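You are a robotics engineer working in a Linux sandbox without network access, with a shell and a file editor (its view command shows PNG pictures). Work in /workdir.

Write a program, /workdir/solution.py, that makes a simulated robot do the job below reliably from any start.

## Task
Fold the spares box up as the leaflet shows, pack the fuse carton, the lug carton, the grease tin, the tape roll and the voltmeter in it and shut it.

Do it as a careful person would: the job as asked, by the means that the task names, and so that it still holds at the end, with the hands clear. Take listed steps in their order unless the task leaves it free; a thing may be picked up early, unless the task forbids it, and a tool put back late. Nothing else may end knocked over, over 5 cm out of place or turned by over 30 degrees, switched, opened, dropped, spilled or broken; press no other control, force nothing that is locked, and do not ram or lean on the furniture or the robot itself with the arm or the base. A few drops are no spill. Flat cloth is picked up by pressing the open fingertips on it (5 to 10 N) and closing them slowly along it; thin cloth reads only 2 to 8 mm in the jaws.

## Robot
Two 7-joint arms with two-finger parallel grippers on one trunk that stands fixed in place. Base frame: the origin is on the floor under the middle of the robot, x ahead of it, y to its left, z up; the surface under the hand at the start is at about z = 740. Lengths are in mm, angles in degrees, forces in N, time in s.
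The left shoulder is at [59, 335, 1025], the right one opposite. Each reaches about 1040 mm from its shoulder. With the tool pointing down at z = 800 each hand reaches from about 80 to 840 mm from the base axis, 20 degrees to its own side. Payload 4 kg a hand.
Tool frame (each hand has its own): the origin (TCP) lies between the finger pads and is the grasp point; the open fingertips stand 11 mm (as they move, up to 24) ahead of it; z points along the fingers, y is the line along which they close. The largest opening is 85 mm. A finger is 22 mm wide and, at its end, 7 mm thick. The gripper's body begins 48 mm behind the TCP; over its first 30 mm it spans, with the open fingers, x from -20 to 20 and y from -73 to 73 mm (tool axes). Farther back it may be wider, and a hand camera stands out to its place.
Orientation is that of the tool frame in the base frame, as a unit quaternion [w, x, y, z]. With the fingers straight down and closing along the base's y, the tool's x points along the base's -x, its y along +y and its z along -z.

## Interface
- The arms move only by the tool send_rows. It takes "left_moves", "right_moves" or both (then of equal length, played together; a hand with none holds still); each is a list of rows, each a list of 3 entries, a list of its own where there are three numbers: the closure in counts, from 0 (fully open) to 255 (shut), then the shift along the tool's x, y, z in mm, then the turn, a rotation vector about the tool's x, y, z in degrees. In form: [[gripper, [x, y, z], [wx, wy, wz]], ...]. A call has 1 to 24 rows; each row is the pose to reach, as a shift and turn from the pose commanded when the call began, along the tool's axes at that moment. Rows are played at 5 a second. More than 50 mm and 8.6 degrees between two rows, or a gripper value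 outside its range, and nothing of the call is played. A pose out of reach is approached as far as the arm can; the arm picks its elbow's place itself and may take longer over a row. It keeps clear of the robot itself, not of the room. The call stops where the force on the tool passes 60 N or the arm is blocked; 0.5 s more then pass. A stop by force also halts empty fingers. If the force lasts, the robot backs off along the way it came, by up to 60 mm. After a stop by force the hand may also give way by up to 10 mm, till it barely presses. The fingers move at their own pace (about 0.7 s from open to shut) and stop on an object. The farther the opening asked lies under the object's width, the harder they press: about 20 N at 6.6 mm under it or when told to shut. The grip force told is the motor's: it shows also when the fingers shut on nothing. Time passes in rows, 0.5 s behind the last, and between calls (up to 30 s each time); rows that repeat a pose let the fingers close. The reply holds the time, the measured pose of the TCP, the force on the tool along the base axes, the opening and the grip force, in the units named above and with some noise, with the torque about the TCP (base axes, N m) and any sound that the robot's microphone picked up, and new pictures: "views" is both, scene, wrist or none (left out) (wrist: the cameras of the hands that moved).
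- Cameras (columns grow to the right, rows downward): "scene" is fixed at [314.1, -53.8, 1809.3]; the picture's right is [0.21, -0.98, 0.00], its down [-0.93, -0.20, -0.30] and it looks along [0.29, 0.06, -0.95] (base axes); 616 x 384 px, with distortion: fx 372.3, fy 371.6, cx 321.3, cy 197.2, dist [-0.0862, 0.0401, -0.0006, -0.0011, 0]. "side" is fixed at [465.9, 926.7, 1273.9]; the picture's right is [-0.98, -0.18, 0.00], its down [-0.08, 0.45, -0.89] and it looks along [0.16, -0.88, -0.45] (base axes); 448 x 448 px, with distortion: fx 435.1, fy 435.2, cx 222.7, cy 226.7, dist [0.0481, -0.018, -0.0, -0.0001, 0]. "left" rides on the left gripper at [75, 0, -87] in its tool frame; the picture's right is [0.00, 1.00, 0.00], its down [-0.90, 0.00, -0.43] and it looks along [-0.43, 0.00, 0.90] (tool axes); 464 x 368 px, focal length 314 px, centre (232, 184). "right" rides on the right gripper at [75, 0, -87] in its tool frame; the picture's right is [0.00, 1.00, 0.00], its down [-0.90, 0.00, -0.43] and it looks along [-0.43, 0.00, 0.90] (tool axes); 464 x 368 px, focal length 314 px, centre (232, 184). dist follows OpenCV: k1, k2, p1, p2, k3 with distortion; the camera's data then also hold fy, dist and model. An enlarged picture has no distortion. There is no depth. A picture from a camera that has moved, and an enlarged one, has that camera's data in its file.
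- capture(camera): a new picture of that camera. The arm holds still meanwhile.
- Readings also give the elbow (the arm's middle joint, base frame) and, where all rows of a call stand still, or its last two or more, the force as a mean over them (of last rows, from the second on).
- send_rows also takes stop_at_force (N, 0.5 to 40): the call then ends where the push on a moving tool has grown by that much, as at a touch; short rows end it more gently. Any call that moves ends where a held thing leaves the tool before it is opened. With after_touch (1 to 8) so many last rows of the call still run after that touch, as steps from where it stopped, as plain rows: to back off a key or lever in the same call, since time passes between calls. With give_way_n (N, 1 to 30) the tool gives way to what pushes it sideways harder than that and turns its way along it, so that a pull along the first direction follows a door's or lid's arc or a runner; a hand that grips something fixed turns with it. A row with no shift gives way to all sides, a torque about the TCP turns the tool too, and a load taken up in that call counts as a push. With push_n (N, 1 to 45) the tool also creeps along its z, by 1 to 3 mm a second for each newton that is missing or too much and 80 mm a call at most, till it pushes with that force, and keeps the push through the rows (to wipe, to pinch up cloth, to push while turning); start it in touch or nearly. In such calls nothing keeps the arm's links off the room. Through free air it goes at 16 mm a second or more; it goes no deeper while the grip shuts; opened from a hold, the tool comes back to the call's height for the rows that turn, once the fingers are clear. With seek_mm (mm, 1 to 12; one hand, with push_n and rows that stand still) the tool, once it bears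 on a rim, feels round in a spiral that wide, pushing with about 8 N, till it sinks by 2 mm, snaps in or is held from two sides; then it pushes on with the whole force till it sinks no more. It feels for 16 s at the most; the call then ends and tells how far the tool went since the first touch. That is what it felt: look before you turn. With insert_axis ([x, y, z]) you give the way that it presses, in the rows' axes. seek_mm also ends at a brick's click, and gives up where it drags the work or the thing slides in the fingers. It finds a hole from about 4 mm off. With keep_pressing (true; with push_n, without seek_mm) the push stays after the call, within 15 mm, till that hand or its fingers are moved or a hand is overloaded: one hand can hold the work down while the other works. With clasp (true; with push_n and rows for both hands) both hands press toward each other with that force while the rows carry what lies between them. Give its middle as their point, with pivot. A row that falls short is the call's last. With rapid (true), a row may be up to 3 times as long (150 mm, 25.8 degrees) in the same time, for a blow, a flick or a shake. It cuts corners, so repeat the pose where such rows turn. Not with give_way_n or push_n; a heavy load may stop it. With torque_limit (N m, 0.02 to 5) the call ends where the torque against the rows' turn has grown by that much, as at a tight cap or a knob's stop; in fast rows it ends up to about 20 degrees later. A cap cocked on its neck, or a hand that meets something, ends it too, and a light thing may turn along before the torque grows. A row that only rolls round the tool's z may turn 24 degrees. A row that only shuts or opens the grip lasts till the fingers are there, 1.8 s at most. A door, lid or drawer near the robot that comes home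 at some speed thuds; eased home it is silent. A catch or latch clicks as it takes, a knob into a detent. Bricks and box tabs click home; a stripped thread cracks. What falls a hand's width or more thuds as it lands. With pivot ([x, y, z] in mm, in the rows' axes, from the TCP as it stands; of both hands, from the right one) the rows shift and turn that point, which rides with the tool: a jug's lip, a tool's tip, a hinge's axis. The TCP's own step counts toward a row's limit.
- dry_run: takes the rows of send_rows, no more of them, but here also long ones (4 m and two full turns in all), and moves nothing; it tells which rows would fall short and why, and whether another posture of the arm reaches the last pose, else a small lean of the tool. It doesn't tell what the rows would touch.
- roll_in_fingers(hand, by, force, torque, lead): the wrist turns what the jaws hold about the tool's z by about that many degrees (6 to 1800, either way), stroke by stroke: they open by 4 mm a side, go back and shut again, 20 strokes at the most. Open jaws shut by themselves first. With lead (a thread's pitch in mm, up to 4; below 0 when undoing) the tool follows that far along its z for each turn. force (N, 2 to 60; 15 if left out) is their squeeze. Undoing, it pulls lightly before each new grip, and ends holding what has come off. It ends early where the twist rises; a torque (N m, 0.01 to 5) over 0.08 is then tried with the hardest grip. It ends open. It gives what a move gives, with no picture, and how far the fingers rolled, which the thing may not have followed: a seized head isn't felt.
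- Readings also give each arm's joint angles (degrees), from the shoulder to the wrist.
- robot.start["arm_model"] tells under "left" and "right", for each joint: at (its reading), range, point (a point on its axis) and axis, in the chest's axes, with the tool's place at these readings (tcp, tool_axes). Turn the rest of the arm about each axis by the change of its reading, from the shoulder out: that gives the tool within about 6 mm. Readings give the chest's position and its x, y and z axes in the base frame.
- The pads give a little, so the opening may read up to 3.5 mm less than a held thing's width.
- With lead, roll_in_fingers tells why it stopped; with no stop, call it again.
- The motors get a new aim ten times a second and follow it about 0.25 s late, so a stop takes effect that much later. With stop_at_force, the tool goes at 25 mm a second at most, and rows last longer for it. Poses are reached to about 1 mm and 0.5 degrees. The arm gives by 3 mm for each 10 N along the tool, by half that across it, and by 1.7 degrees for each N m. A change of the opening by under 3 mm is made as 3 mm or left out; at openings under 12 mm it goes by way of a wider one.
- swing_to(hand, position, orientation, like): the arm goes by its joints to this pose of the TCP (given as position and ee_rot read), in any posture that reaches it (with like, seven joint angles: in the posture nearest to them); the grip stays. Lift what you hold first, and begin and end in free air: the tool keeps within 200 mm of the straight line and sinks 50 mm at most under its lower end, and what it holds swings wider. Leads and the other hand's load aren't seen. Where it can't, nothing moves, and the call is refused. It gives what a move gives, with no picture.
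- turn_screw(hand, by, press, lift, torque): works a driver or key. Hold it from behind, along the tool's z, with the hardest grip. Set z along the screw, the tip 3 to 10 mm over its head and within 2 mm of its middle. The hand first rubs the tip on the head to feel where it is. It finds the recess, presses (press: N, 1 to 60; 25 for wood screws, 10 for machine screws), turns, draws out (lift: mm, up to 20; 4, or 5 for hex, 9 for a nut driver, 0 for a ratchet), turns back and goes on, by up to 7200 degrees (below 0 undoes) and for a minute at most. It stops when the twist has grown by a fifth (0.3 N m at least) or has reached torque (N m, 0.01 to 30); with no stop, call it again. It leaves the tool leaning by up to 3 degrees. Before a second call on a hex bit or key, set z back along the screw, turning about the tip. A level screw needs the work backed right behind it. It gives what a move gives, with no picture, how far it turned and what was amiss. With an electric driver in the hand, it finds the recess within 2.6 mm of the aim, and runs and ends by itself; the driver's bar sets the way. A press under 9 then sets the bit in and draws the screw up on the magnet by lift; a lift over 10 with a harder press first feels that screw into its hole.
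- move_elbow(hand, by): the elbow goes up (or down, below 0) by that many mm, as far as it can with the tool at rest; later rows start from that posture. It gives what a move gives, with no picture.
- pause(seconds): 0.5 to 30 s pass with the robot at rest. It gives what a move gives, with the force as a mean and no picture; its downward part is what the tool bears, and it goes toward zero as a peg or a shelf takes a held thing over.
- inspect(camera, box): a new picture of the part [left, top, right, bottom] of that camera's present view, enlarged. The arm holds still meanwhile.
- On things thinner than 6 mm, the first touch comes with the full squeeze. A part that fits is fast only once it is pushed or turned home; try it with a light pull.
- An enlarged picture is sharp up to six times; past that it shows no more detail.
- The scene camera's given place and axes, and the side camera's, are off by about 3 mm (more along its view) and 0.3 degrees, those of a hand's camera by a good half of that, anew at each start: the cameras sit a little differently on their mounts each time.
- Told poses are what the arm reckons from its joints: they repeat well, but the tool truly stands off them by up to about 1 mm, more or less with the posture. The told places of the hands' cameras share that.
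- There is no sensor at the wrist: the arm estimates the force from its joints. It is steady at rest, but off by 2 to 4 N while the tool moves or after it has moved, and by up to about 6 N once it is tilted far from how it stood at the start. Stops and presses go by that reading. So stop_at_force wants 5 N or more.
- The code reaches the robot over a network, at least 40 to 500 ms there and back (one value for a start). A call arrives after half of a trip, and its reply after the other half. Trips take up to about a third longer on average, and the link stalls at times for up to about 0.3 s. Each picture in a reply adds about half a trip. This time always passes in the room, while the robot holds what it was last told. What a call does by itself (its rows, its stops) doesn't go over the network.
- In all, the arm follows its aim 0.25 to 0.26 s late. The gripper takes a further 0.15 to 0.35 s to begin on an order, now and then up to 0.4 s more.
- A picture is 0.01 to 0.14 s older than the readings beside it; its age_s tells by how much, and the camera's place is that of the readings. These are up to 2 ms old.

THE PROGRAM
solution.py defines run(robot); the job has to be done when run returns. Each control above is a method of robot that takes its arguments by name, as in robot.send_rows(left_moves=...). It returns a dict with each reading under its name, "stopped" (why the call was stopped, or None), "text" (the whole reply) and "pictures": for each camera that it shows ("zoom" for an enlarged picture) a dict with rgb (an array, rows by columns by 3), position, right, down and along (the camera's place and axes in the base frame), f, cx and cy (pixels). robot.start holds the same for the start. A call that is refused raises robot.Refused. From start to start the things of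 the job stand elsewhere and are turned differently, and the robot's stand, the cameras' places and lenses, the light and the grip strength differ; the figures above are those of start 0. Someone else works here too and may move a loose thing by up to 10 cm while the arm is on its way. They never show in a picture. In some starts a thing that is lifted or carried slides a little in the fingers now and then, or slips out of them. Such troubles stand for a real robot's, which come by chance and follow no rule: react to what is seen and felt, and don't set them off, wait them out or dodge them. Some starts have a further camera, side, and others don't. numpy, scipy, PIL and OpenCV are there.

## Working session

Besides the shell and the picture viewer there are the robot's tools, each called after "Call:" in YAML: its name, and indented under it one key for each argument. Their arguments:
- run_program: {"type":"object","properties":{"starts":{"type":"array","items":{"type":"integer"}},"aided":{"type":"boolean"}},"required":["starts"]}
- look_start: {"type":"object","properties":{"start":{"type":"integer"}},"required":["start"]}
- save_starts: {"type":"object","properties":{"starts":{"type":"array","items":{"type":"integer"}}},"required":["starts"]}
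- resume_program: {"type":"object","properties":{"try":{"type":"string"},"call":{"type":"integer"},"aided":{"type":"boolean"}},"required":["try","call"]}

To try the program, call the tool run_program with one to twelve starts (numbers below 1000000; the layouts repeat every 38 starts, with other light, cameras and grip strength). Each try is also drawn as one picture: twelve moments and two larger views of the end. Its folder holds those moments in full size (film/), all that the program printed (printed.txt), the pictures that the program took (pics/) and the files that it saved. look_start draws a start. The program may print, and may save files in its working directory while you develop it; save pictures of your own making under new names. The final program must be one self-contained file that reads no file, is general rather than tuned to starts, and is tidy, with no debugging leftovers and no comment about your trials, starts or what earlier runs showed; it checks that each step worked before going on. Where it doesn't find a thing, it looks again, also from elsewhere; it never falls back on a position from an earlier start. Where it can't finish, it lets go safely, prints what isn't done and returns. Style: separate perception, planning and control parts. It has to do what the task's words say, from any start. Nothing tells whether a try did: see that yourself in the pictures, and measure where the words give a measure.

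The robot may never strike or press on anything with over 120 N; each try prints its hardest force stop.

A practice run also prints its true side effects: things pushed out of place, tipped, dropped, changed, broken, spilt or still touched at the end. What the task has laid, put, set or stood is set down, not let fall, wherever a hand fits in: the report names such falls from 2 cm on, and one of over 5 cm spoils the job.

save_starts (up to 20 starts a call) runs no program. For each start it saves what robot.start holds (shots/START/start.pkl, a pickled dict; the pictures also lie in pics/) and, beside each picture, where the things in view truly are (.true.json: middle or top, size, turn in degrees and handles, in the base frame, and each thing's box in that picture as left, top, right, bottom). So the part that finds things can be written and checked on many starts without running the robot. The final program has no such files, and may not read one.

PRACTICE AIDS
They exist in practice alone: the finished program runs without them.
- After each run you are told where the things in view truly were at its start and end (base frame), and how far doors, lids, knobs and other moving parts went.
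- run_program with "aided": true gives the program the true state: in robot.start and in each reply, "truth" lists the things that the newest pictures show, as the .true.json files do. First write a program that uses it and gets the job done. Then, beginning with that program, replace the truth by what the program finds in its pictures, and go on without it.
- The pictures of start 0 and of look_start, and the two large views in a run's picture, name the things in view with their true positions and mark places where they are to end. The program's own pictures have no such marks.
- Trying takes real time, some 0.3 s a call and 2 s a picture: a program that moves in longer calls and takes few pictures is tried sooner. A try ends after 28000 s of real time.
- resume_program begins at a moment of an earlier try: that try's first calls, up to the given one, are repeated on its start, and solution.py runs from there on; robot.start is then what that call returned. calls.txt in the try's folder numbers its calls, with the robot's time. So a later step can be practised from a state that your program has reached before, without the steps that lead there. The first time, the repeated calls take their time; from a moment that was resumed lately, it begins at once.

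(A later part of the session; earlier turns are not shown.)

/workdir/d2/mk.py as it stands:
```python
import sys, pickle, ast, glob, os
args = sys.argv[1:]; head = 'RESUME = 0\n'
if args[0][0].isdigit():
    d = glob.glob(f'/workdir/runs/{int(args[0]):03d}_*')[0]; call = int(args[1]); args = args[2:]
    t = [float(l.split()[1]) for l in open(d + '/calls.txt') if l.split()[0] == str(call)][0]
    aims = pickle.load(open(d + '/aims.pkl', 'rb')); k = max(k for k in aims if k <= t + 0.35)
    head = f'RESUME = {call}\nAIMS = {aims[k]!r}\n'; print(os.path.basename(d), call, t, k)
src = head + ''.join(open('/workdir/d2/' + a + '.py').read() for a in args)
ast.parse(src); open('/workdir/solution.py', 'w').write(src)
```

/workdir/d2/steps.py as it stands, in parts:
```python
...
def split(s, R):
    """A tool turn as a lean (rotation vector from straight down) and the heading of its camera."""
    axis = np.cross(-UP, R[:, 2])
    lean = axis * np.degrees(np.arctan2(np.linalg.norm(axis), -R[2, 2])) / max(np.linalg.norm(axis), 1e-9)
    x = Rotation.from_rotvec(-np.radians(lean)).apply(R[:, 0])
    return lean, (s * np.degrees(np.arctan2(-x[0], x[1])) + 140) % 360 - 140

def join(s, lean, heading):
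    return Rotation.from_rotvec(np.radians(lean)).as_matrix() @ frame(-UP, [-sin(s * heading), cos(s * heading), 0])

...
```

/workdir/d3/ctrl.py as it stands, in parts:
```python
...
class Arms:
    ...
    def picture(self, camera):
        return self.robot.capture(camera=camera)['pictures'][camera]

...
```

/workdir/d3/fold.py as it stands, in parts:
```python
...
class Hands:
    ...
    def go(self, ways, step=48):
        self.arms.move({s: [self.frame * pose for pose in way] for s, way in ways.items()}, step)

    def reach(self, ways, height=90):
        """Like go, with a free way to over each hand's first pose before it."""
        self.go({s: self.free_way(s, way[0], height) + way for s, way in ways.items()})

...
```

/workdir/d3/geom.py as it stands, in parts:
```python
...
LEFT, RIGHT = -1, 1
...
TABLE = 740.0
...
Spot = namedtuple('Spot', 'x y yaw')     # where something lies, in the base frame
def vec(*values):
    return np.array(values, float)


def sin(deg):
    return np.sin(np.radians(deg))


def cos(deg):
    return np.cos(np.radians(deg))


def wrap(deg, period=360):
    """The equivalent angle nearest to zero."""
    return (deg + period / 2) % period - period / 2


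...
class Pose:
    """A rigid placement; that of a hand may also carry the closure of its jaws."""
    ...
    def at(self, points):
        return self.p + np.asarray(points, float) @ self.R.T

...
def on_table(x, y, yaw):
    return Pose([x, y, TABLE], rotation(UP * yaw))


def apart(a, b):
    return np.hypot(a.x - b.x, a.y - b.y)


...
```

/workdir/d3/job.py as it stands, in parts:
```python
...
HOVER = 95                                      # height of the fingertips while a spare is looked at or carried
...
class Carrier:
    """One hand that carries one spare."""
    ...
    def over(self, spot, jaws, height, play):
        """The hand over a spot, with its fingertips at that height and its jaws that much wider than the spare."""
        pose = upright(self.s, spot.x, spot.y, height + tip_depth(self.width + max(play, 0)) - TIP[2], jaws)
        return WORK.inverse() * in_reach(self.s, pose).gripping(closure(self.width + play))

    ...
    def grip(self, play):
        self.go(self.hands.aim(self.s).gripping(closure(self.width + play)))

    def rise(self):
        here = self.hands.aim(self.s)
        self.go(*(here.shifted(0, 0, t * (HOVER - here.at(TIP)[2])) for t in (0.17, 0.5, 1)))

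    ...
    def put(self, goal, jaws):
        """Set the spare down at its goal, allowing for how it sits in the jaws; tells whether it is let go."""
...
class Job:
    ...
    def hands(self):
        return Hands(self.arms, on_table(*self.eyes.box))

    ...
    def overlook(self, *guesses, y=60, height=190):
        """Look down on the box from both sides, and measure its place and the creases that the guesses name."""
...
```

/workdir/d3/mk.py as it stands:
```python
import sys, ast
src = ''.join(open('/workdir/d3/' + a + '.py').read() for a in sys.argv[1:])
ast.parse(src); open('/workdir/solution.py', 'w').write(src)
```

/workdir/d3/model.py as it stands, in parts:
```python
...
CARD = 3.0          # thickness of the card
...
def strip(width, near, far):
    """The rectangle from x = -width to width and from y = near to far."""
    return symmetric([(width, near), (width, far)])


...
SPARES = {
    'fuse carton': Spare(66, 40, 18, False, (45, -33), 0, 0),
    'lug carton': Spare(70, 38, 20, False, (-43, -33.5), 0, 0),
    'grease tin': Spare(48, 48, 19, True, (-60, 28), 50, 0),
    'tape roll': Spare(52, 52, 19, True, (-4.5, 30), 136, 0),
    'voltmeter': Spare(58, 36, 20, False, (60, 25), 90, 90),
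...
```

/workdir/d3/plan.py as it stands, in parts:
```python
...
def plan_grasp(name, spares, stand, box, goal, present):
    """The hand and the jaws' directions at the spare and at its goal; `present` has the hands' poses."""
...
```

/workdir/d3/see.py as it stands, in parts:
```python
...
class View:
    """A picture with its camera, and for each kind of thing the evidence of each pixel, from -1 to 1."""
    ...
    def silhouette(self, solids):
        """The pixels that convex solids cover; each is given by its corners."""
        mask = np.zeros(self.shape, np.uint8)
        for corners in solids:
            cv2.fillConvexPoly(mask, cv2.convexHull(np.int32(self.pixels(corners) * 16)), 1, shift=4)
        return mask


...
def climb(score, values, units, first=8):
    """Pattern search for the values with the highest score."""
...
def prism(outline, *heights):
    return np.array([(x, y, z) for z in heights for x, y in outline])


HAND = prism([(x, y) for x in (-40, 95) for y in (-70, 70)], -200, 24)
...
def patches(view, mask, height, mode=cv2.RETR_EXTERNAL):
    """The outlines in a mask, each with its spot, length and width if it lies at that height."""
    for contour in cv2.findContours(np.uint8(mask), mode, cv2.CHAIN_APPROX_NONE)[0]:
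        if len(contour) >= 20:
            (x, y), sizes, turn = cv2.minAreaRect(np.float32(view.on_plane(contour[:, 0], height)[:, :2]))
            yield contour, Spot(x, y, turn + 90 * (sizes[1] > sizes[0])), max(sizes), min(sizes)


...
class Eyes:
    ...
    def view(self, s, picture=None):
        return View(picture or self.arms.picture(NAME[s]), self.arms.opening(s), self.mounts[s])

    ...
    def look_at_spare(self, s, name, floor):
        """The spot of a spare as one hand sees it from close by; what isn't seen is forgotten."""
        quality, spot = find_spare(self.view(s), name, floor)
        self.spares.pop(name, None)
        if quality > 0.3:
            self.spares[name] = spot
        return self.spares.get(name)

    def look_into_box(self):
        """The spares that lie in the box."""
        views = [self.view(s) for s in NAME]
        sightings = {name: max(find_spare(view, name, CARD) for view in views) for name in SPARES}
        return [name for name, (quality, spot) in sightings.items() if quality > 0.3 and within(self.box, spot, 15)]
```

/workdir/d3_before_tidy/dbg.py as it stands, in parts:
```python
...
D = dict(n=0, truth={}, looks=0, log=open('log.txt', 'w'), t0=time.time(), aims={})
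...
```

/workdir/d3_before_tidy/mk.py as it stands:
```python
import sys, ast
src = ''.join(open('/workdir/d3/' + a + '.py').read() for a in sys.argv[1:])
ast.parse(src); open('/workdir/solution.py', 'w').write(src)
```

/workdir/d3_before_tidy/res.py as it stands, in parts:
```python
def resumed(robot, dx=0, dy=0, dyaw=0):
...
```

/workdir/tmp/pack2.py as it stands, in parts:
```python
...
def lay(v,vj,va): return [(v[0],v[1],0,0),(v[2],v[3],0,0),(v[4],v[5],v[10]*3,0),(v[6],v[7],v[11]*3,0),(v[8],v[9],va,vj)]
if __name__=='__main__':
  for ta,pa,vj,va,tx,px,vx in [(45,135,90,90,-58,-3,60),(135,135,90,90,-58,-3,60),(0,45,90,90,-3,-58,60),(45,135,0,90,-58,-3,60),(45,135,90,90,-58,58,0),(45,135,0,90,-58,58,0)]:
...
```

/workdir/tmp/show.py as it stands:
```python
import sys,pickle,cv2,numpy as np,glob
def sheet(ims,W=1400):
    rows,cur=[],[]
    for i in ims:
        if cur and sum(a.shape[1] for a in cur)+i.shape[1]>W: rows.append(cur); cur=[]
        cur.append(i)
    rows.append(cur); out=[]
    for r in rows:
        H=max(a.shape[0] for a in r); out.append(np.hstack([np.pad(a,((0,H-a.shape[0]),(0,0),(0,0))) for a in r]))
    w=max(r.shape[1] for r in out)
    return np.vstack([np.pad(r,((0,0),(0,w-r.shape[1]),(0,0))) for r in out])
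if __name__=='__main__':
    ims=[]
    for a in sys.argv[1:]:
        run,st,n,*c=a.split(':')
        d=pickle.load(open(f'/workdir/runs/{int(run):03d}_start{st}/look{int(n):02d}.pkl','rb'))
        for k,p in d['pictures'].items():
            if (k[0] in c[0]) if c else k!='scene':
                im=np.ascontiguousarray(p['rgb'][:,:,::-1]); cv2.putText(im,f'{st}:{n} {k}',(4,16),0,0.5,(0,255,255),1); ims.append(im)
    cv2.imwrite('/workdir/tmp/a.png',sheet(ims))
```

```bash
cd /workdir; cat d3/fold.py; cat d3/geom.py
```

```text
# ======================================================================== control: the folds


class Hands:
    """Both hands, moved in the frame of something that lies on the table."""

    def __init__(self, arms, frame):
        self.arms, self.frame = arms, frame

    def aim(self, s):
        return self.frame.inverse() * self.arms.aim[s]

    def go(self, ways, step=48):
        self.arms.move({s: [self.frame * pose for pose in way] for s, way in ways.items()}, step)

    def reach(self, ways, height=90):
        """Like go, with a free way to over each hand's first pose before it."""
        self.go({s: self.free_way(s, way[0], height) + way for s, way in ways.items()})

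    def free_way(self, s, pose, height):
        """A transit that lasts long enough for the fingers to take their new opening."""
        way = transit(s, self.aim(s), pose, height)
        if way[0].grip == pose.grip:
            return way
        lift, whole = (len(self.arms.rows(s, [self.frame * step for step in part])) for part in (way[:1], way))
        return way + way[-1:] * (GRIP_ROWS + lift - whole)


def holding(s, x, lean=45):
    """The way of a hand that holds the blank down on its middle line."""
    return pressing(vec(x, 0, CARD), hand(s, INWARD, lean))


def scooping(s, point, lean=35):
    """The part-open hand with its lower finger as a wedge under a side."""
    return jaw(point, hand(s, AWAY, lean), s * X, 40)


def tilt_by_edge(hands):
    """Raise the flat blank by its right edge; that starts the crease of the left side.

    One fingertip lifts the edge a little by friction. The hand then rolls, so that the other finger
    hangs lower, and turns that one against the edge, which can no longer slip off its end.
    """
    def at(angle, turn=8, roll=0, reach=241):
        point = vec(reach * cos(angle) - SIDE + max(0, -42 * sin(turn)), 35, reach * sin(angle) - 0.5)
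        R = rotation(UP * turn) @ hand(RIGHT, INWARD, 0, roll)
        return placed(point, R, [11, 21, tip_depth(36)], closure(36))
    hands.reach({LEFT: holding(LEFT, -SIDE), RIGHT: [at(0, reach=260).shifted(0, 0, z) for z in (20, 8)]})
    lift = [at(0, reach=reach) for reach in span(257, 241, 4)] + [at(angle) for angle in (0, 0.5, 1, 2, 3.5, 5)]
    change = [at(5, 8, roll) for roll in (4, 8, 12, 16)] + [at(5, turn, 16) for turn in (4, 0, -4, -8)]
    tilt = [at(angle, -8, min(16, 3 * angle)) for angle in (*span(7, 42, 2.5), *[42] * 5, *span(39, 0.5, 3.5))]
    hands.go({RIGHT: lift + change + tilt + [at(0.5, -8, 0, 267)]})


def tilt_by_side(hands, s):
    """Raise the blank by its started side; that starts the crease of the other."""
    far = Crease((-s * SIDE, 0, 4), s * X)
    hands.reach({-s: holding(-s, -s * SIDE), s: [scooping(s, vec(s * 160, 0, z)) for z in (20, 4)]})
    angles = [*span(3, 45, 4), *[45] * 6, *span(41, 3, 5)]
    hands.go({s: [scooping(s, vec(s * x, 0, 4)) for x in (146, 135)]
              + [scooping(s, far.at(angle, 230, -CARD / 2)) for angle in angles]
              + [scooping(s, vec(s * x, 0, 4)) for x in (137, 160)]})


def fold_side(hands, s):
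    """Fold a started side far over and hold it there, so that it springs back to upright."""
    side = Crease((s * SIDE, 0, CARD / 2), s * X)

    def at(angle):
        return scooping(s, side.at(angle, 35), np.interp(angle, [125, 160], [35, 22]))
    hands.reach({-s: holding(-s, 0), s: [scooping(s, vec(s * 160, 0, z)) for z in (20, 4)]})
    hands.go({s: [scooping(s, vec(s * x, 0, 4)) for x in (148, 137)] + [at(angle) for angle in span(15, 160, 10)]})
    hands.arms.wait(3.5)
    hands.go({s: [at(angle) for angle in span(148, 80, 14)] + [at(80).shifted(s * 20, 0, 5)]})


def fold_ear(hands, s, end):
    """Fold in the front (end = -1) or the back ear of a raised side."""
    ear, R = Crease((s * (SIDE + 1), end * 70.6, 14), end * Y, -s * X), hand(s, AWAY)
    radius = 42 - 2 * end
    ways = {s: [ear.push(-30, radius, R, 10)]}
    hold = holding(-s, -s * 5, 40)
    if np.linalg.norm(hands.aim(-s).p - hold[-1].p) > 3:
        ways[-s] = hold
    hands.reach(ways, 80)
    hands.go({s: [ear.push(angle, radius, R) for angle in span(-20, 158, 14)]})
    hands.arms.wait(3.5)
    hands.go({s: [ear.push(angle, radius, R) for angle in span(143, 80, 21)] + [ear.push(80, radius, R, 6)]})


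ROLLER, HOLDER = RIGHT, LEFT    # the hand that rolls the front wall and the one that holds the box meanwhile
ROLL_X = HOLDER * 62            # where the wall is rolled


def front_hand(toward):
    """The turn of the hand at the front wall; it leans clear of its own shoulder and of the other arm."""
    return hand(ROLLER, INWARD, 17.5 - toward, toward)


def holding_side(lift=0, grip=SHUT, height=10):
    """The pinch on a side, with the box rolled by that angle about the foot of the other side."""
    point = vec(HOLDER * (2 * SIDE * cos(lift) - SIDE), 32, height + 2 * SIDE * sin(lift))
    return placed(point, hand(HOLDER, AWAY, 0, -18), grip=grip)


def take_side(hands, front_way):
    """Pinch a side of the box, while the other hand makes its way to the front."""
    over = holding_side(grip=closure(50))
    hands.reach({ROLLER: front_way, HOLDER: [over.shifted(HOLDER * 3, 0, 35), over.shifted(HOLDER, 0, 0)]})
    hands.go({HOLDER: [holding_side()]})


def roll_front_wall(hands):
    """Raise the front wall and crease its top and inner part over the ears. The side stays pinched."""
    ready = touching(vec(ROLL_X, -194, CARD), UP, front_hand(35))
    take_side(hands, [ready])
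    lowering = [holding_side(lift) for lift in (12, 8, 4, 1)] + [holding_side(height=z) for z in (3, -4)]
    hands.go({HOLDER: [holding_side(lift) for lift in (2, 5, 9, 12, 12, 12)] + lowering,
              ROLLER: [ready.shifted(0, y, 0) for y in (0, 0, 0, 0, 6, 12, 17, 22, 27, 32, 32, 32)]})
    wall = Crease((ROLL_X, -END, CARD / 2), -Y)
    top = Crease((ROLL_X, -END, RIM - CARD / 2), -Y)
    inner = Crease((ROLL_X, -67.4, RIM - CARD / 2), -Y)
    hands.go({ROLLER: [wall.push(angle, 80, front_hand(35)) for angle in span(16, 90, 9)]
              + [top.push(90 + angle, 42, front_hand(35 - 35 * angle / 90)) for angle in span(0, 90, 12)]
              + [inner.push(180 + angle, 35, front_hand(0)) for angle in span(0, 54, 6)]})
    hands.arms.wait(2)
    off = [placed(vec(ROLL_X, y, z), front_hand(lean)) for y, z, lean in ((-50, 75, 5), (-80, 90, 12), (-110, 95, 20))]
    hands.go({ROLLER: [inner.push(angle, 35, front_hand(0)) for angle in (210, 180)] + off})


def squeeze_front_wall(hands):
    """Catch the rolled wall in the jaws, squeeze it together and ease off, so that the tabs find their slots."""
    def at(y, z, lean, opening=42):
        return jaw(vec(ROLL_X, y, z + abs(2.5 - lean / 7)), front_hand(lean), -Y, opening)

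    def together():
        return hands.arms.opening(ROLLER) < 3 * CARD + 2.5
    catch = [at(y, z, 25) for y, z in ((-140, 80), (-135, 60), (-125, 45), (-110, 42), (-95, 42), (-84, 42), (-76, 41))]
    sink = [at(-75.3, *step) for step in ((36, 22), (31, 18), (27, 14), (23, 10), (18, 6), (13, 3), (9, 0), (6, 0))]
    squeeze = [at(-75.5, z, 0, opening) for opening, z in ((36, 6), (30, 6), (24, 7), (18, 8), (12, 8), (2, 8))]
    hands.go({ROLLER: catch + sink})
    hands.go({ROLLER: [pose for pose in squeeze for _ in range(4)]})
    if not together():
        hands.go({ROLLER: squeeze[-1:] * 12})
    if not together():
        hands.go({ROLLER: [pose.gripping(closure(60)) for pose in reversed(catch + sink)]})
        raise Blocked('the front wall has jammed')
    hands.go({ROLLER: [squeeze[-1].gripping(closure(opening)) for opening in (13, 13, 13, 13, 13, 13, 45)]})


def press_tabs(hands):
    """Press on the wall's top, so that the tabs click home, and let the side go."""
    hands.reach({ROLLER: [touching(vec(0, -70, z), UP, front_hand(0)) for z in (56, 48, 42, 36, 31, 31, 31, 60)]}, 75)
    hands.go({HOLDER: [holding_side(grip=closure(40))]})


def make_front_wall(hands, rolled):
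    """One try at the front wall; one that is already rolled is only squeezed and pressed."""
    if rolled:
        take_side(hands, [placed(vec(ROLL_X, -120, 95), front_hand(20))])
        hands.go({HOLDER: [holding_side(height=z) for z in (3, -4)]})
    else:
        roll_front_wall(hands)
    squeeze_front_wall(hands)
    press_tabs(hands)


FRONT, BACK = LEFT, RIGHT       # the hands at the front wall and at the lid, while the lid is worked on


def fold_flap(hands):
    """Raise the back wall by the lid's flap, then pinch the flap and fold it in."""
    hold = placed(vec(FRONT * 30, -70.7, 12), hand(FRONT, INWARD))
    x = BACK * 40

    def pitched(angle):
        return hinged(vec(0, -END - CARD / 2, 0), X, angle)

    def hook(pitch, back, opening):
        edge = (pitched(pitch) * folded({'back wall': back})['back wall']).at([x, 295.7, 0])
        return jaw(edge - 24 * UP, hand(BACK, OUTWARD, 28), Y, opening)

    def pinch(back, lid, flap, grip=SHUT):
        frame = folded({'back wall': back, 'lid': lid, 'lid flap': flap})['lid flap']
        point = frame.at([x, FLAP_CREASE + 15, CARD / 2])
        return placed(point, rotation(X * (back + lid + flap - 90)) @ hand(BACK, OUTWARD, 28), grip=grip)
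    hands.reach({FRONT: [hold.shifted(0, 0, z).gripping(closure(40)) for z in (45, 0)],
                 BACK: [hook(40, 0, 80).shifted(0, 32, 12)]})
    hands.go({FRONT: [hold]})
    hands.go({FRONT: [pitched(angle) * hold for angle in span(0, 40, 8)]})
    path = [(40 * (1 - t), 75 * t) for t in span(0, 1, 0.1)] + [(0, 83), (0, 91), (0, 99)]
    openings = np.linspace(80, 30, len(path))
    hands.go({BACK: [hook(40, 0, 80).shifted(0, 8, 0)] + [hook(*step, w) for step, w in zip(path, openings)],
              FRONT: [pitched(pitch) * hold for pitch, _ in path[:1] + path]})
    hands.go({BACK: [pinch(88, 12, 0)] * 4})
    hands.go({BACK: [pinch(88 - 83 * t, 12 - 12 * t, 108 * t) for t in span(0, 1, 0.08)]})
    hands.arms.wait(2)
    hands.go({BACK: [pinch(5 + 15 * t, 0, 108 - 38 * t) for t in span(0.2, 1, 0.2)]})
    released = pinch(20, 0, 70, closure(70))
    hands.go({BACK: [released], FRONT: [hold.gripping(closure(40))]})
    hands.go({BACK: [released.shifted(BACK * 50, -20, 80)], FRONT: [hands.aim(FRONT).shifted(0, 0, 70)]})


def fold_wing(hands, s, back):
    """Lay a finger under a wing of the hovering lid, press the lid flat and fold the wing far over."""
    R = hand(s, INWARD, 35, 25)

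    def at(angle, gap=0):
        y = np.interp(angle, [45, 120], [185, 208])
        return Crease((s * WING_CREASE, y, CARD / 2), s * X).push(angle, 27, R, gap)

    def on_lid(angle):
        point = folded({'back wall': angle})['lid'].at([-s * 12, 200, CARD])
        return touching(point, UP, hand(-s, INWARD, 40, 15))
    under = grounded(at(33), 1.5)
    hands.reach({s: [under.shifted(s * 25, 0, 0), under], -s: [on_lid(back + 15)]}, 110)
    hands.go({-s: [on_lid(angle) for angle in span(back + 5, 1, 7)] + [on_lid(0).shifted(0, 0, z) for z in (-6, -13)]})
    hands.go({s: [at(angle) for angle in span(45, 175, 13)]})
    hands.arms.wait(3.5)
    back_off = [at(angle) for angle in span(160, 80, 20)] + [at(80, 15), at(80, 15).shifted(s * 10, 0, 20)]
    let_up = [on_lid(angle) for angle in (-2, 1, 5, 10, 16, 25)]
    hands.go({s: back_off, -s: [hands.aim(-s)] * (len(back_off) - 1) + let_up})


def lid_frame(back, lid):
    return folded({'back wall': back, 'lid': lid})['lid']


def lower_lid(hands, back, lid):
    """With the front wall held down, push the back wall up and the lid over, till its wings are in the box."""
    R = hand(BACK, INWARD, 50)
    flank = np.vstack([TIP_CORNERS] + [TIP_CORNERS[[0, 3, 4, 7]] - depth * UP for depth in range(1, 32)])

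    def push(back, lid):
        frame = lid_frame(back, lid)
        point = frame.at([BACK * 76, LID_CREASE + np.interp(back + lid, [15, 90], [105, 90]), 0])
        pose, normal = placed(point, R), frame.R[:, 2]
        points = pose.at(flank)
        return pose.shifted(-normal * ((points[np.abs(points[:, 0]) < 98.5] - point) @ normal).max())
    under = grounded(push(back, lid), 2)
    hold = [placed(vec(BACK * 10, -END, RIM + z), hand(FRONT, AWAY, 0, 38), TIP - 5 * X) for z in (12, 2, -8, -16)]
    hands.reach({BACK: [under.shifted(BACK * 50, 0, 0), under], FRONT: hold}, 110)
    for way in [push(angle, lid) for angle in span(back, 90, 8)], [push(90, angle) for angle in span(lid + 6, 58, 6)]:
        if hands.arms.force(FRONT)[2] < 10:
            raise Blocked('the front wall is not held')
        hands.go({BACK: way})
    hands.go({FRONT: [hold[1], hold[1].shifted(0, -30, 30), hold[1].shifted(0, -65, 65)]})


def fork(lid, along, gap=0, lean=38, opening=39):
    """The open hand astride the flap's crease: one fingertip on the lid, the other in front of the flap."""
    point = lid_frame(90, lid).at([0, FLAP_CREASE + along, -gap])
    return jaw(point, hand(FRONT, INWARD, 0, lean - 90 + lid), Y, opening)


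def tuck_flap(hands):
    """Take the lid over, back the box from behind, turn the flap in behind the front wall and press the lid shut."""
    stop = touching(vec(0, END + CARD / 2, 22), Y, hand(BACK, AWAY, 25))
    hands.reach({FRONT: [fork(56, -13, 25, 48), fork(58, -13, 10, 46), fork(62, -13, 0, 42), fork(66, -13)]}, 130)
    here = hands.aim(BACK)
    hands.go({BACK: [here.shifted(0, 8, 15), here.shifted(0, 70, 20)]})
    hands.reach({BACK: [stop.shifted(0, 14, 45), stop.shifted(0, 10, 0), stop]}, 100)
    hands.go({FRONT: [fork(66, along) for along in span(-18, -42, 5)]
              + [fork(lid, -42) for lid in (69, 72, 75, 78, 80)]})
    turn_out = [(33, 39), (28, 39), (24, 39), (20, 43), (15, 50), (10, 62), (10, 75)]   # clear of the rim, then open
    hands.go({FRONT: [fork(80, -42, 0, lean, opening) for lean, opening in turn_out]
              + [fork(lid, -42, 0, 90 - lid, 75) for lid in (83, 86, 89, 91, 93)]})
    hands.arms.wait(2.5)
    hands.go({FRONT: [hands.aim(FRONT).shifted(0, y, z) for y, z in ((0, 10), (0, 50), (-30, 120), (-30, 190))],
              BACK: [stop, stop.shifted(0, 12, 0), stop.shifted(BACK * 150, 15, 10), stop.shifted(BACK * 160, 0, 200)]})
"""Folds the spares box as its leaflet shows, packs the five spares and shuts it.

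Parts: geometry, models, perception, planning, control, and the job itself.
Lengths are in mm and angles in degrees. The box's frame has its origin on the table under
the middle of the base, y toward the lid, x to the right and z up.
"""
import contextlib
import itertools
import re
from collections import namedtuple

import cv2
import numpy as np
from scipy import ndimage
from scipy.spatial.transform import Rotation

# ======================================================================== geometry

LEFT, RIGHT = -1, 1
NAME = {LEFT: 'left', RIGHT: 'right'}
TABLE = 740.0
X, Y, UP = np.eye(3)
Spot = namedtuple('Spot', 'x y yaw')     # where something lies, in the base frame


def vec(*values):
    return np.array(values, float)


def sin(deg):
    return np.sin(np.radians(deg))


def cos(deg):
    return np.cos(np.radians(deg))


def wrap(deg, period=360):
    """The equivalent angle nearest to zero."""
    return (deg + period / 2) % period - period / 2


def span(first, last, step):
    """Evenly spaced values from first to last, at most a step apart."""
    return np.linspace(first, last, 1 + max(1, int(np.ceil(abs(last - first) / step))))


def rotation(vector):
    return Rotation.from_rotvec(np.radians(vector)).as_matrix()


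def rotvec(R):
    return np.degrees(Rotation.from_matrix(R).as_rotvec())


class Pose:
    """A rigid placement; that of a hand may also carry the closure of its jaws."""

    def __init__(self, p, R, grip=None):
        self.p, self.R, self.grip = np.asarray(p, float), R, grip

    def __mul__(self, other):
        return Pose(self.at(other.p), self.R @ other.R, other.grip)

    def inverse(self):
        return Pose(-self.R.T @ self.p, self.R.T)

    def at(self, points):
        return self.p + np.asarray(points, float) @ self.R.T

    def shifted(self, *step):
        return Pose(self.p + np.ravel(step), self.R, self.grip)

    def gripping(self, grip):
        return Pose(self.p, self.R, grip)


def on_table(x, y, yaw):
    return Pose([x, y, TABLE], rotation(UP * yaw))


def apart(a, b):
    return np.hypot(a.x - b.x, a.y - b.y)


def hinged(point, axis, angle):
    """The motion that turns space about an axis through a point."""
    R = rotation(np.asarray(axis, float) * angle)
    return Pose(point - R @ np.asarray(point, float), R)
```

```bash
cd /workdir; cat > d3/r1.py <<'EOF'

def run(robot):
    job = resumed(robot)
    e = job.eyes
    name = 'grease tin'
    spot = e.spares[name]; print(spot, D['truth'][name])
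    goal = Spot(*on_table(*e.box).at([*SPARES[name].place, 0])[:2], e.box.yaw + SPARES[name].yaw)
    s, pick, place = plan_grasp(name, e.spares, None, e.box, goal, job.arms.aim)
    c = Carrier(job.arms, e, s, name)
    for jaws in (pick + 50, pick):
        c.hands.reach({s: [c.over(spot, jaws, HOVER, 14)]}, HOVER)
        e.look_at_spare(s, name, 0)
    c.go(c.over(spot, pick, 34, 14)); e.look_at_spare(s, name, 0)
    c.go(c.over(spot, pick, 6, 14)); c.grip(-9); c.rise()
    c.put(goal, place)
    e.look_at_spare(s, name, CARD)
    job.overlook({})
    e.look_into_box()
EOF
python d3/mk.py geom model see poses plan ctrl fold job dbg dbg2 res r1; sed -n 225,240p runs/054_start78/calls.txt | cut -c1-100
```

```text
225 400.8 s capture
226 401.0 s capture
227 402.7 s send_rows
228 402.8 s capture
229 402.9 s capture
230 403.1 s capture
231 404.0 s send_rows
232 404.8 s send_rows
233 405.6 s send_rows
```

Call:
resume_program:
  try: "054_start78"
  call: 230
  aided: true

```text
start 78: the program crashed; ended at 430 s after 28 calls; force stops 0; side effects: none; picture: runs/055_start78/film.png
truly, at the start (base frame, mm): spares box middle [576.0, 68.0, 741.0], turned -100.0 degrees; fuse carton middle [434.0, 378.0, 749.0], turned -105.0 degrees; spares box inside top [577.0, 68.0, 743.0], turned -100.0 degrees; lug carton middle [519.0, 273.0, 750.0], turned 79.0 degrees; grease tin middle [725.0, 290.0, 749.0], turned 102.0 degrees; tape roll middle [517.0, -214.0, 749.0], turned -138.0 degrees; voltmeter middle [616.0, -195.0, 750.0], turned 3.0 degrees; spares box right front ear middle [457.0, -37.0, 741.0], turned to -0.0 degrees (shut 90.0, open 0.0); spares box left front ear middle [498.0, 207.0, 741.0], turned to -0.0 degrees (shut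 90.0, open 0.0); spares box right side middle [555.0, -54.0, 741.0], turned to 0.0 degrees (shut 90.0, open 0.0); spares box left side middle [596.0, 191.0, 741.0], turned to 0.0 degrees (shut 90.0, open 0.0); spares box front wall middle [480.0, 85.0, 741.0], turned to -0.0 degrees (shut 90.0, open 0.0); spares box wall top middle [455.0, 89.0, 741.0], turned to -0.0 degrees (shut 90.0, open 0.0); spares box inner wall middle [430.0, 93.0, 741.0], turned to 0.0 degrees (shut 90.0, open 0.0); spares box right back ear middle [650.0, -70.0, 741.0], turned to 0.0 degrees (shut 90.0, open 0.0); spares box left back ear middle [691.0, 175.0, 741.0], turned to 0.0 degrees (shut 90.0, open 0.0)
truly, at the end (base frame, mm): spares box middle [498.0, -56.0, 741.0], turned -88.0 degrees; fuse carton middle [468.0, -102.0, 752.0], turned -88.0 degrees; spares box inside top [499.0, -56.0, 743.0], turned -88.0 degrees; lug carton middle [463.0, -14.0, 753.0], turned 92.0 degrees; grease tin middle [523.0, 5.0, 752.0], turned -157.0 degrees; tape roll middle [563.0, -303.0, 749.0], turned -107.0 degrees; voltmeter middle [672.0, -290.0, 750.0], turned 3.0 degrees; spares box right lid wing middle [682.0, -147.0, 790.0], turned to 91.4 degrees (shut 90.0, open 0.0); spares box left lid wing middle [677.0, 47.0, 790.0], turned to 88.7 degrees (shut 90.0, open 0.0); spares box right back ear middle [572.0, -130.0, 764.0], turned to 86.2 degrees (shut 90.0, open 0.0); spares box left back ear middle [568.0, 22.0, 764.0], turned to 87.0 degrees (shut 90.0, open 0.0); spares box right side middle [500.0, -157.0, 764.0], turned to 89.2 degrees (shut 90.0, open 0.0); spares box left side middle [495.0, 46.0, 764.0], turned to 89.7 degrees (shut 90.0, open 0.0); spares box lid middle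 [681.0, -51.0, 772.0], turned to -0.0 degrees (shut 90.0, open 0.0); spares box back wall middle [593.0, -53.0, 748.0], turned to 15.7 degrees (shut 90.0, open 0.0); spares box lid flap middle [753.0, -49.0, 809.0], turned to 58.4 degrees (shut 90.0, open 0.0)
truly, parts that move: spares box right front ear turns from 90 (shut) to 0 (open) degrees: -0 at the start, -40.8 to 151.6 on the way, 89.6 at the end; spares box left front ear turns from 90 (shut) to 0 (open) degrees: -0 at the start, -27.9 to 153.2 on the way, 89.6 at the end; spares box right side turns from 90 (shut) to 0 (open) degrees: 0 at the start, -0.1 to 149.9 on the way, 89.2 at the end; spares box left side turns from 90 (shut) to 0 (open) degrees: 0 at the start, -0.1 to 146.7 on the way, 89.7 at the end; spares box front wall turns from 90 (shut) to 0 (open) degrees: -0 at the start, -0 to 90.8 on the way, 89.3 at the end; spares box wall top turns from 90 (shut) to 0 (open) degrees: -0 at the start, -0 to 96.7 on the way, 88.4 at the end; spares box inner wall turns from 90 (shut) to 0 (open) degrees: 0 at the start, 0 to 109.5 on the way, 90.7 at the end; spares box right back ear turns from 90 (shut) to 0 (open) degrees: 0 at the start, -40.8 to 151.7 on the way, 86.2 at the end
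Spot(x=598.0, y=106.0, yaw=-155.0) {'name': 'grease tin', 'centre': [598.0, 106.0, 749.0], 'size': [48.0, 48.0, 19.0], 'yaw': -155.0, 'tilt': 180, 'foot_top_z': [740.0, 759.0]}
Traceback (most recent call last):
  File "solution.py", line 1642, in run
    job.overlook({})
    ~~~~~~~~~~~~^^^^
  File "solution.py", line 1380, in overlook
    raise Unfinished('the box is not seen well enough')
<run_path>.Unfinished: the box is not seen well enough
```

```bash
cd /workdir; cut -c1-200 runs/055_start78/log.txt | grep look; python tmp/show.py 55:78:1 55:78:2 55:78:3 55:78:4 55:78:5 55:78:6
```

```text
look1 #5 406s/864 look_at_spare left grease tin 0 None q0 op 62.4  [0.0]
look2 #7 408s/867 look_at_spare left grease tin 0 None q0 op 62.4  [0.0]
look3 #9 409s/870 look_at_spare left grease tin 0 None q0 op 62.4  [0.0]
look4 #14 416s/881 look_at_spare left grease tin 69 None q0 op 47.7  [0.0]
look5 #19 422s/894 look_at_spare left grease tin 3.0 None q0 op 56.1  [0.0]
look6 #22 425s/899 look_at_box B(498,-56,-88)e(0,0,0) False q35 clicks=0 [0.5]
look7 #25 427s/904 look_at_box B(498,-56,-88)e(0,0,0) False q35 clicks=0 [0.5]
look8 #28 429s/909 look_at_box B(498,-56,-88)e(0,0,0) False q38 clicks=0 [0.5]
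```

View /workdir/tmp/a.png

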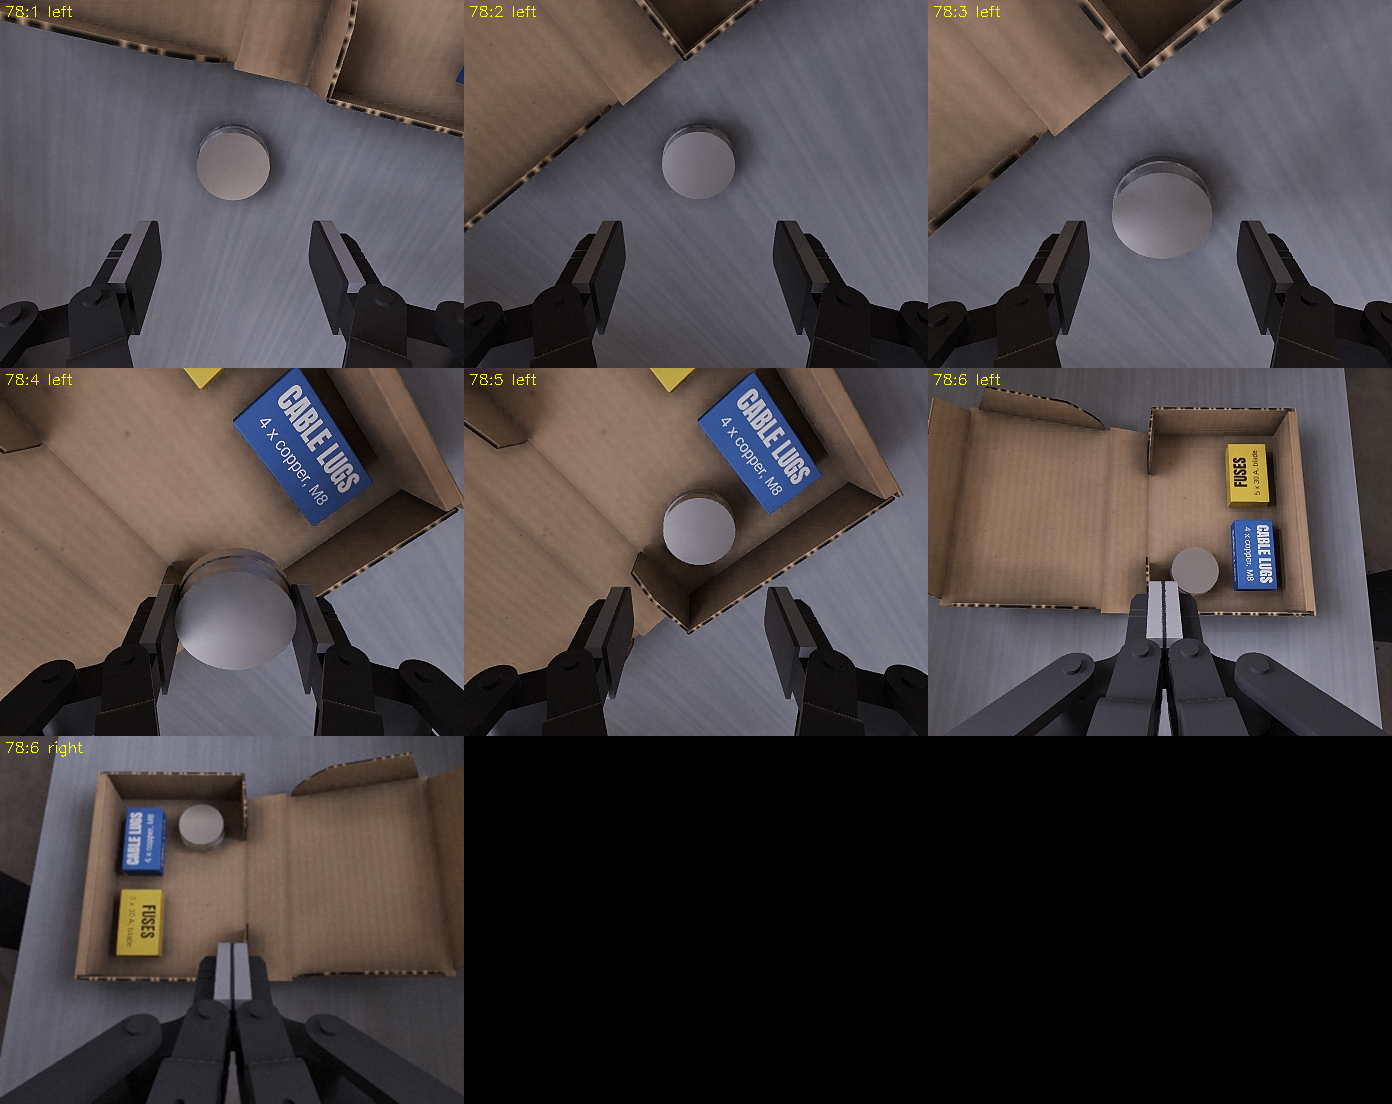

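```bash
cd /workdir; cp -r d3 d3_before_fallen; cat > tmp/f1.py <<'EOF'
import sys, pickle, glob, time
src = ''.join(open('/workdir/d3/' + a + '.py').read() for a in 'geom model see poses plan'.split())
exec(src)

def spare_outline(name, grow=0):
    spare = SPARES[name]
    if spare.round:
        return np.array([(spare.length / 2 + grow) * vec(cos(a), sin(a)) for a in range(0, 360, 15)])
    return np.array(strip(spare.length / 2 + grow, -spare.width / 2 - grow, spare.width / 2 + grow))

def fits_by_outline(view, name, floor):
    spare = SPARES[name]
    height = floor + spare.height
    slope = sum(np.hypot(*np.gradient(tone)) for tone in cv2.split(view.tones))
    edges = np.float32(slope / (slope + 0.04) * view.clear)
    corners = spare_outline(name, -0.5)
    rim = np.concatenate([corners + t * (np.roll(corners, 1, axis=0) - corners) for t in np.arange(0, 1, len(corners) / 48)])
    def likeness(spot):
        def sample(layer, scale):
            pixels = np.float32(view.pixels(on_table(*spot).at(prism(scale * rim, height))))
            return cv2.remap(layer, pixels[None], None, cv2.INTER_LINEAR).mean()
        return 2 * (sample(edges, 1) - sample(edges, 0.6)) - max(0, sample(view.tones[..., 1], 0.6) - 0.3)
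    spots = [spot for level in (0.25, 0.35, 0.5, 0.65)
             for _, spot, length, width in patches(view, (edges < level) & view.clear, height, cv2.RETR_LIST)
             if 0.65 < length / spare.length < 1.35 and 0.6 < width / spare.width < 1.5]
    for spot in sorted(spots, key=likeness)[-3:]:
        spot = Spot(*climb(likeness, spot, [1, 1, 0 if spare.round else 2], 2))
        yield likeness(spot), spot

def views(d):
    for k, p in d['pictures'].items():
        if k == 'scene':
            yield k, p, dict(hidden=[Pose(h[0], h[1]).at(HAND) for h in d['hands'].values()])
        else:
            s = LEFT if k == 'left' else RIGHT
            yield k, p, dict(opening=d['hands'][s][2], mount=d['mounts'][s])

def test(path, name, paint=False):
    d = pickle.load(open(path, 'rb')); t = d['truth'].get(name)
    if not t: return
    floor = t['foot_top_z'][0] - TABLE; true = Spot(*t['centre'][:2], t['yaw'])
    for k, p, kw in views(d):
        v = View(p, **kw)
        c = v.pixels(vec(*t['centre'])); seen = 0 < c[0] < v.shape[1] and 0 < c[1] < v.shape[0] and v.clear[int(c[1]), int(c[0])]
        if paint and seen:
            if k == 'scene': continue
            p = dict(p); rgb = p['rgb'].copy()
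            top = on_table(*true).at(prism(strip(27, -16.5, 16.5), floor + 20))
            m = v.silhouette([top]) > 0; m &= v.clear > 0
            if m.sum() < 10: continue
            body = np.percentile(rgb[m], 15, axis=0)
            rgb[m] = np.clip(body + np.random.normal(0, 1.5, (m.sum(), 3)), 0, 255); p['rgb'] = rgb; v = View(p, **kw)
        t0 = time.time(); fits = sorted(fits_by_outline(v, name, floor), reverse=True)
        good = [(q, s) for q, s in fits if apart(s, true) < 15]; bad = [(q, s) for q, s in fits if apart(s, true) >= 15 and 170 < s.x < 950]
        yield k, seen, good[:1], bad[:1], true, time.time() - t0, d['kind']

if __name__ == '__main__':
    for path in [f'/workdir/runs/054_start78/look{n}.pkl' for n in range(38, 45)] + sorted(glob.glob('/workdir/runs/055_start78/look*.pkl')):
        for k, seen, good, bad, true, dt, kind in test(path, 'grease tin'):
            print(path[-22:], k, 'seen' if seen else '----', [f'q{q:.2f} e({s.x-true.x:.1f},{s.y-true.y:.1f})' for q, s in good], [f'BAD q{q:.2f} ({s.x:.0f},{s.y:.0f})' for q, s in bad], f'{dt:.2f}')
EOF
python tmp/f1.py
```

```text
054_start78/look38.pkl left ---- [] ['BAD q0.09 (463,-27)'] 0.06
054_start78/look39.pkl left ---- [] ['BAD q0.37 (423,-200)'] 0.06
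054_start78/look39.pkl right seen ['q0.62 e(-0.5,0.7)'] [] 0.06
054_start78/look40.pkl left seen ['q1.44 e(0.6,1.1)'] [] 0.05
054_start78/look40.pkl right ---- [] ['BAD q0.27 (589,-32)'] 0.06
054_start78/look40.pkl scene seen [] ['BAD q0.79 (927,534)'] 0.09
054_start78/look41.pkl left ---- [] ['BAD q0.28 (326,603)'] 0.05
054_start78/look41.pkl right ---- [] ['BAD q0.12 (523,-519)'] 0.06
054_start78/look41.pkl scene seen ['q1.10 e(-5.8,3.3)'] ['BAD q0.80 (925,531)'] 0.09
054_start78/look42.pkl left seen ['q1.43 e(1.0,1.0)'] [] 0.06
054_start78/look42.pkl right ---- [] ['BAD q0.41 (574,-530)'] 0.07
054_start78/look42.pkl scene seen ['q1.13 e(-5.5,3.6)'] ['BAD q0.76 (926,532)'] 0.08
054_start78/look43.pkl left seen ['q1.58 e(0.5,0.1)'] [] 0.05
054_start78/look43.pkl right seen [] ['BAD q0.41 (254,-23)'] 0.08
054_start78/look43.pkl scene seen ['q1.07 e(-5.6,3.6)'] ['BAD q0.83 (926,533)'] 0.09
054_start78/look44.pkl left seen ['q1.42 e(1.0,1.2)'] [] 0.05
054_start78/look44.pkl right ---- [] ['BAD q0.43 (305,-72)'] 0.06
054_start78/look44.pkl scene seen ['q1.05 e(-5.8,3.3)'] ['BAD q0.76 (927,533)'] 0.08
055_start78/look01.pkl left seen ['q1.15 e(-1.4,-0.1)'] [] 0.04
055_start78/look02.pkl left seen ['q1.06 e(-0.8,1.0)'] [] 0.05
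055_start78/look03.pkl left seen ['q0.77 e(-1.9,0.5)'] [] 0.05
055_start78/look04.pkl left seen ['q0.64 e(-1.8,1.1)'] ['BAD q0.09 (550,36)'] 0.05
055_start78/look05.pkl left seen ['q1.41 e(-0.3,1.2)'] [] 0.05
055_start78/look06.pkl left seen ['q1.03 e(-0.9,0.9)'] [] 0.06
055_start78/look06.pkl right seen ['q1.25 e(-0.4,2.7)'] [] 0.05
055_start78/look07.pkl left ---- [] ['BAD q0.34 (324,-19)'] 0.06
055_start78/look07.pkl right seen ['q1.21 e(0.6,2.7)'] [] 0.06
055_start78/look08.pkl left seen ['q1.39 e(-0.5,0.4)'] [] 0.05
055_start78/look08.pkl right seen ['q1.28 e(-0.4,2.1)'] [] 0.06
```

```bash
cd /workdir; cat > tmp/f2.py <<'EOF'
exec(open('/workdir/tmp/f1.py').read().split("if __name__")[0])
import collections
res = collections.defaultdict(list); badq = collections.defaultdict(list)
for run in sorted(glob.glob('/workdir/runs/054_*') + glob.glob('/workdir/runs/052_start7*')):
    for path in sorted(glob.glob(run + '/look*.pkl')):
        d = pickle.load(open(path, 'rb'))
        if not (d['kind'] == 'survey' or d['kind'] == 'look_into_box' or d['kind'] == 'look_at_spare' and d['args'][1] == 'voltmeter'): continue
        for k, seen, good, bad, true, dt, kind in test(path, 'voltmeter', True):
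            if k == 'scene': continue
            if kind == 'look_at_spare': kind += str(d['args'][2])
            if seen: res[kind].append([good[0][0], apart(good[0][1], true), abs(wrap(good[0][1].yaw - true.yaw, 180))] if good else [0, 99, 99])
            badq[kind].append(bad[0][0] if bad else 0)
for kind, r in res.items():
    r = np.array(r); print(kind, len(r), 'pct 10/50/90 q', np.percentile(r[:, 0], [10, 50, 90]).round(2), 'err', np.percentile(r[:, 1], [50, 75, 90]).round(1), 'yaw', np.percentile(r[:, 2], [50, 75, 90]).round(1), 'bad', np.percentile(badq[kind], [50, 90, 100]).round(2))
EOF
python tmp/f2.py
```

```text
survey 44 pct 10/50/90 q [0.54 1.   1.16] err [1.7 2.2 3.3] yaw [0.8 1.3 2. ] bad [0.75 0.87 1.06]
look_at_spare0 40 pct 10/50/90 q [0.81 0.96 1.05] err [1.4 1.8 1.9] yaw [0.3 0.4 0.6] bad [0.   0.   0.57]
look_at_spare69 17 pct 10/50/90 q [0.45 0.65 0.8 ] err [0.8 1.4 2.1] yaw [0.5 0.6 0.6] bad [0.   0.   0.14]
look_at_spare3.0 12 pct 10/50/90 q [1.13 1.24 1.27] err [1.  1.2 1.5] yaw [0.4 0.4 0.6] bad [0. 0. 0.]
look_into_box 24 pct 10/50/90 q [0.78 0.97 1.15] err [1.1 1.6 1.9] yaw [0.5 1.3 1.5] bad [0. 0. 0.]
```

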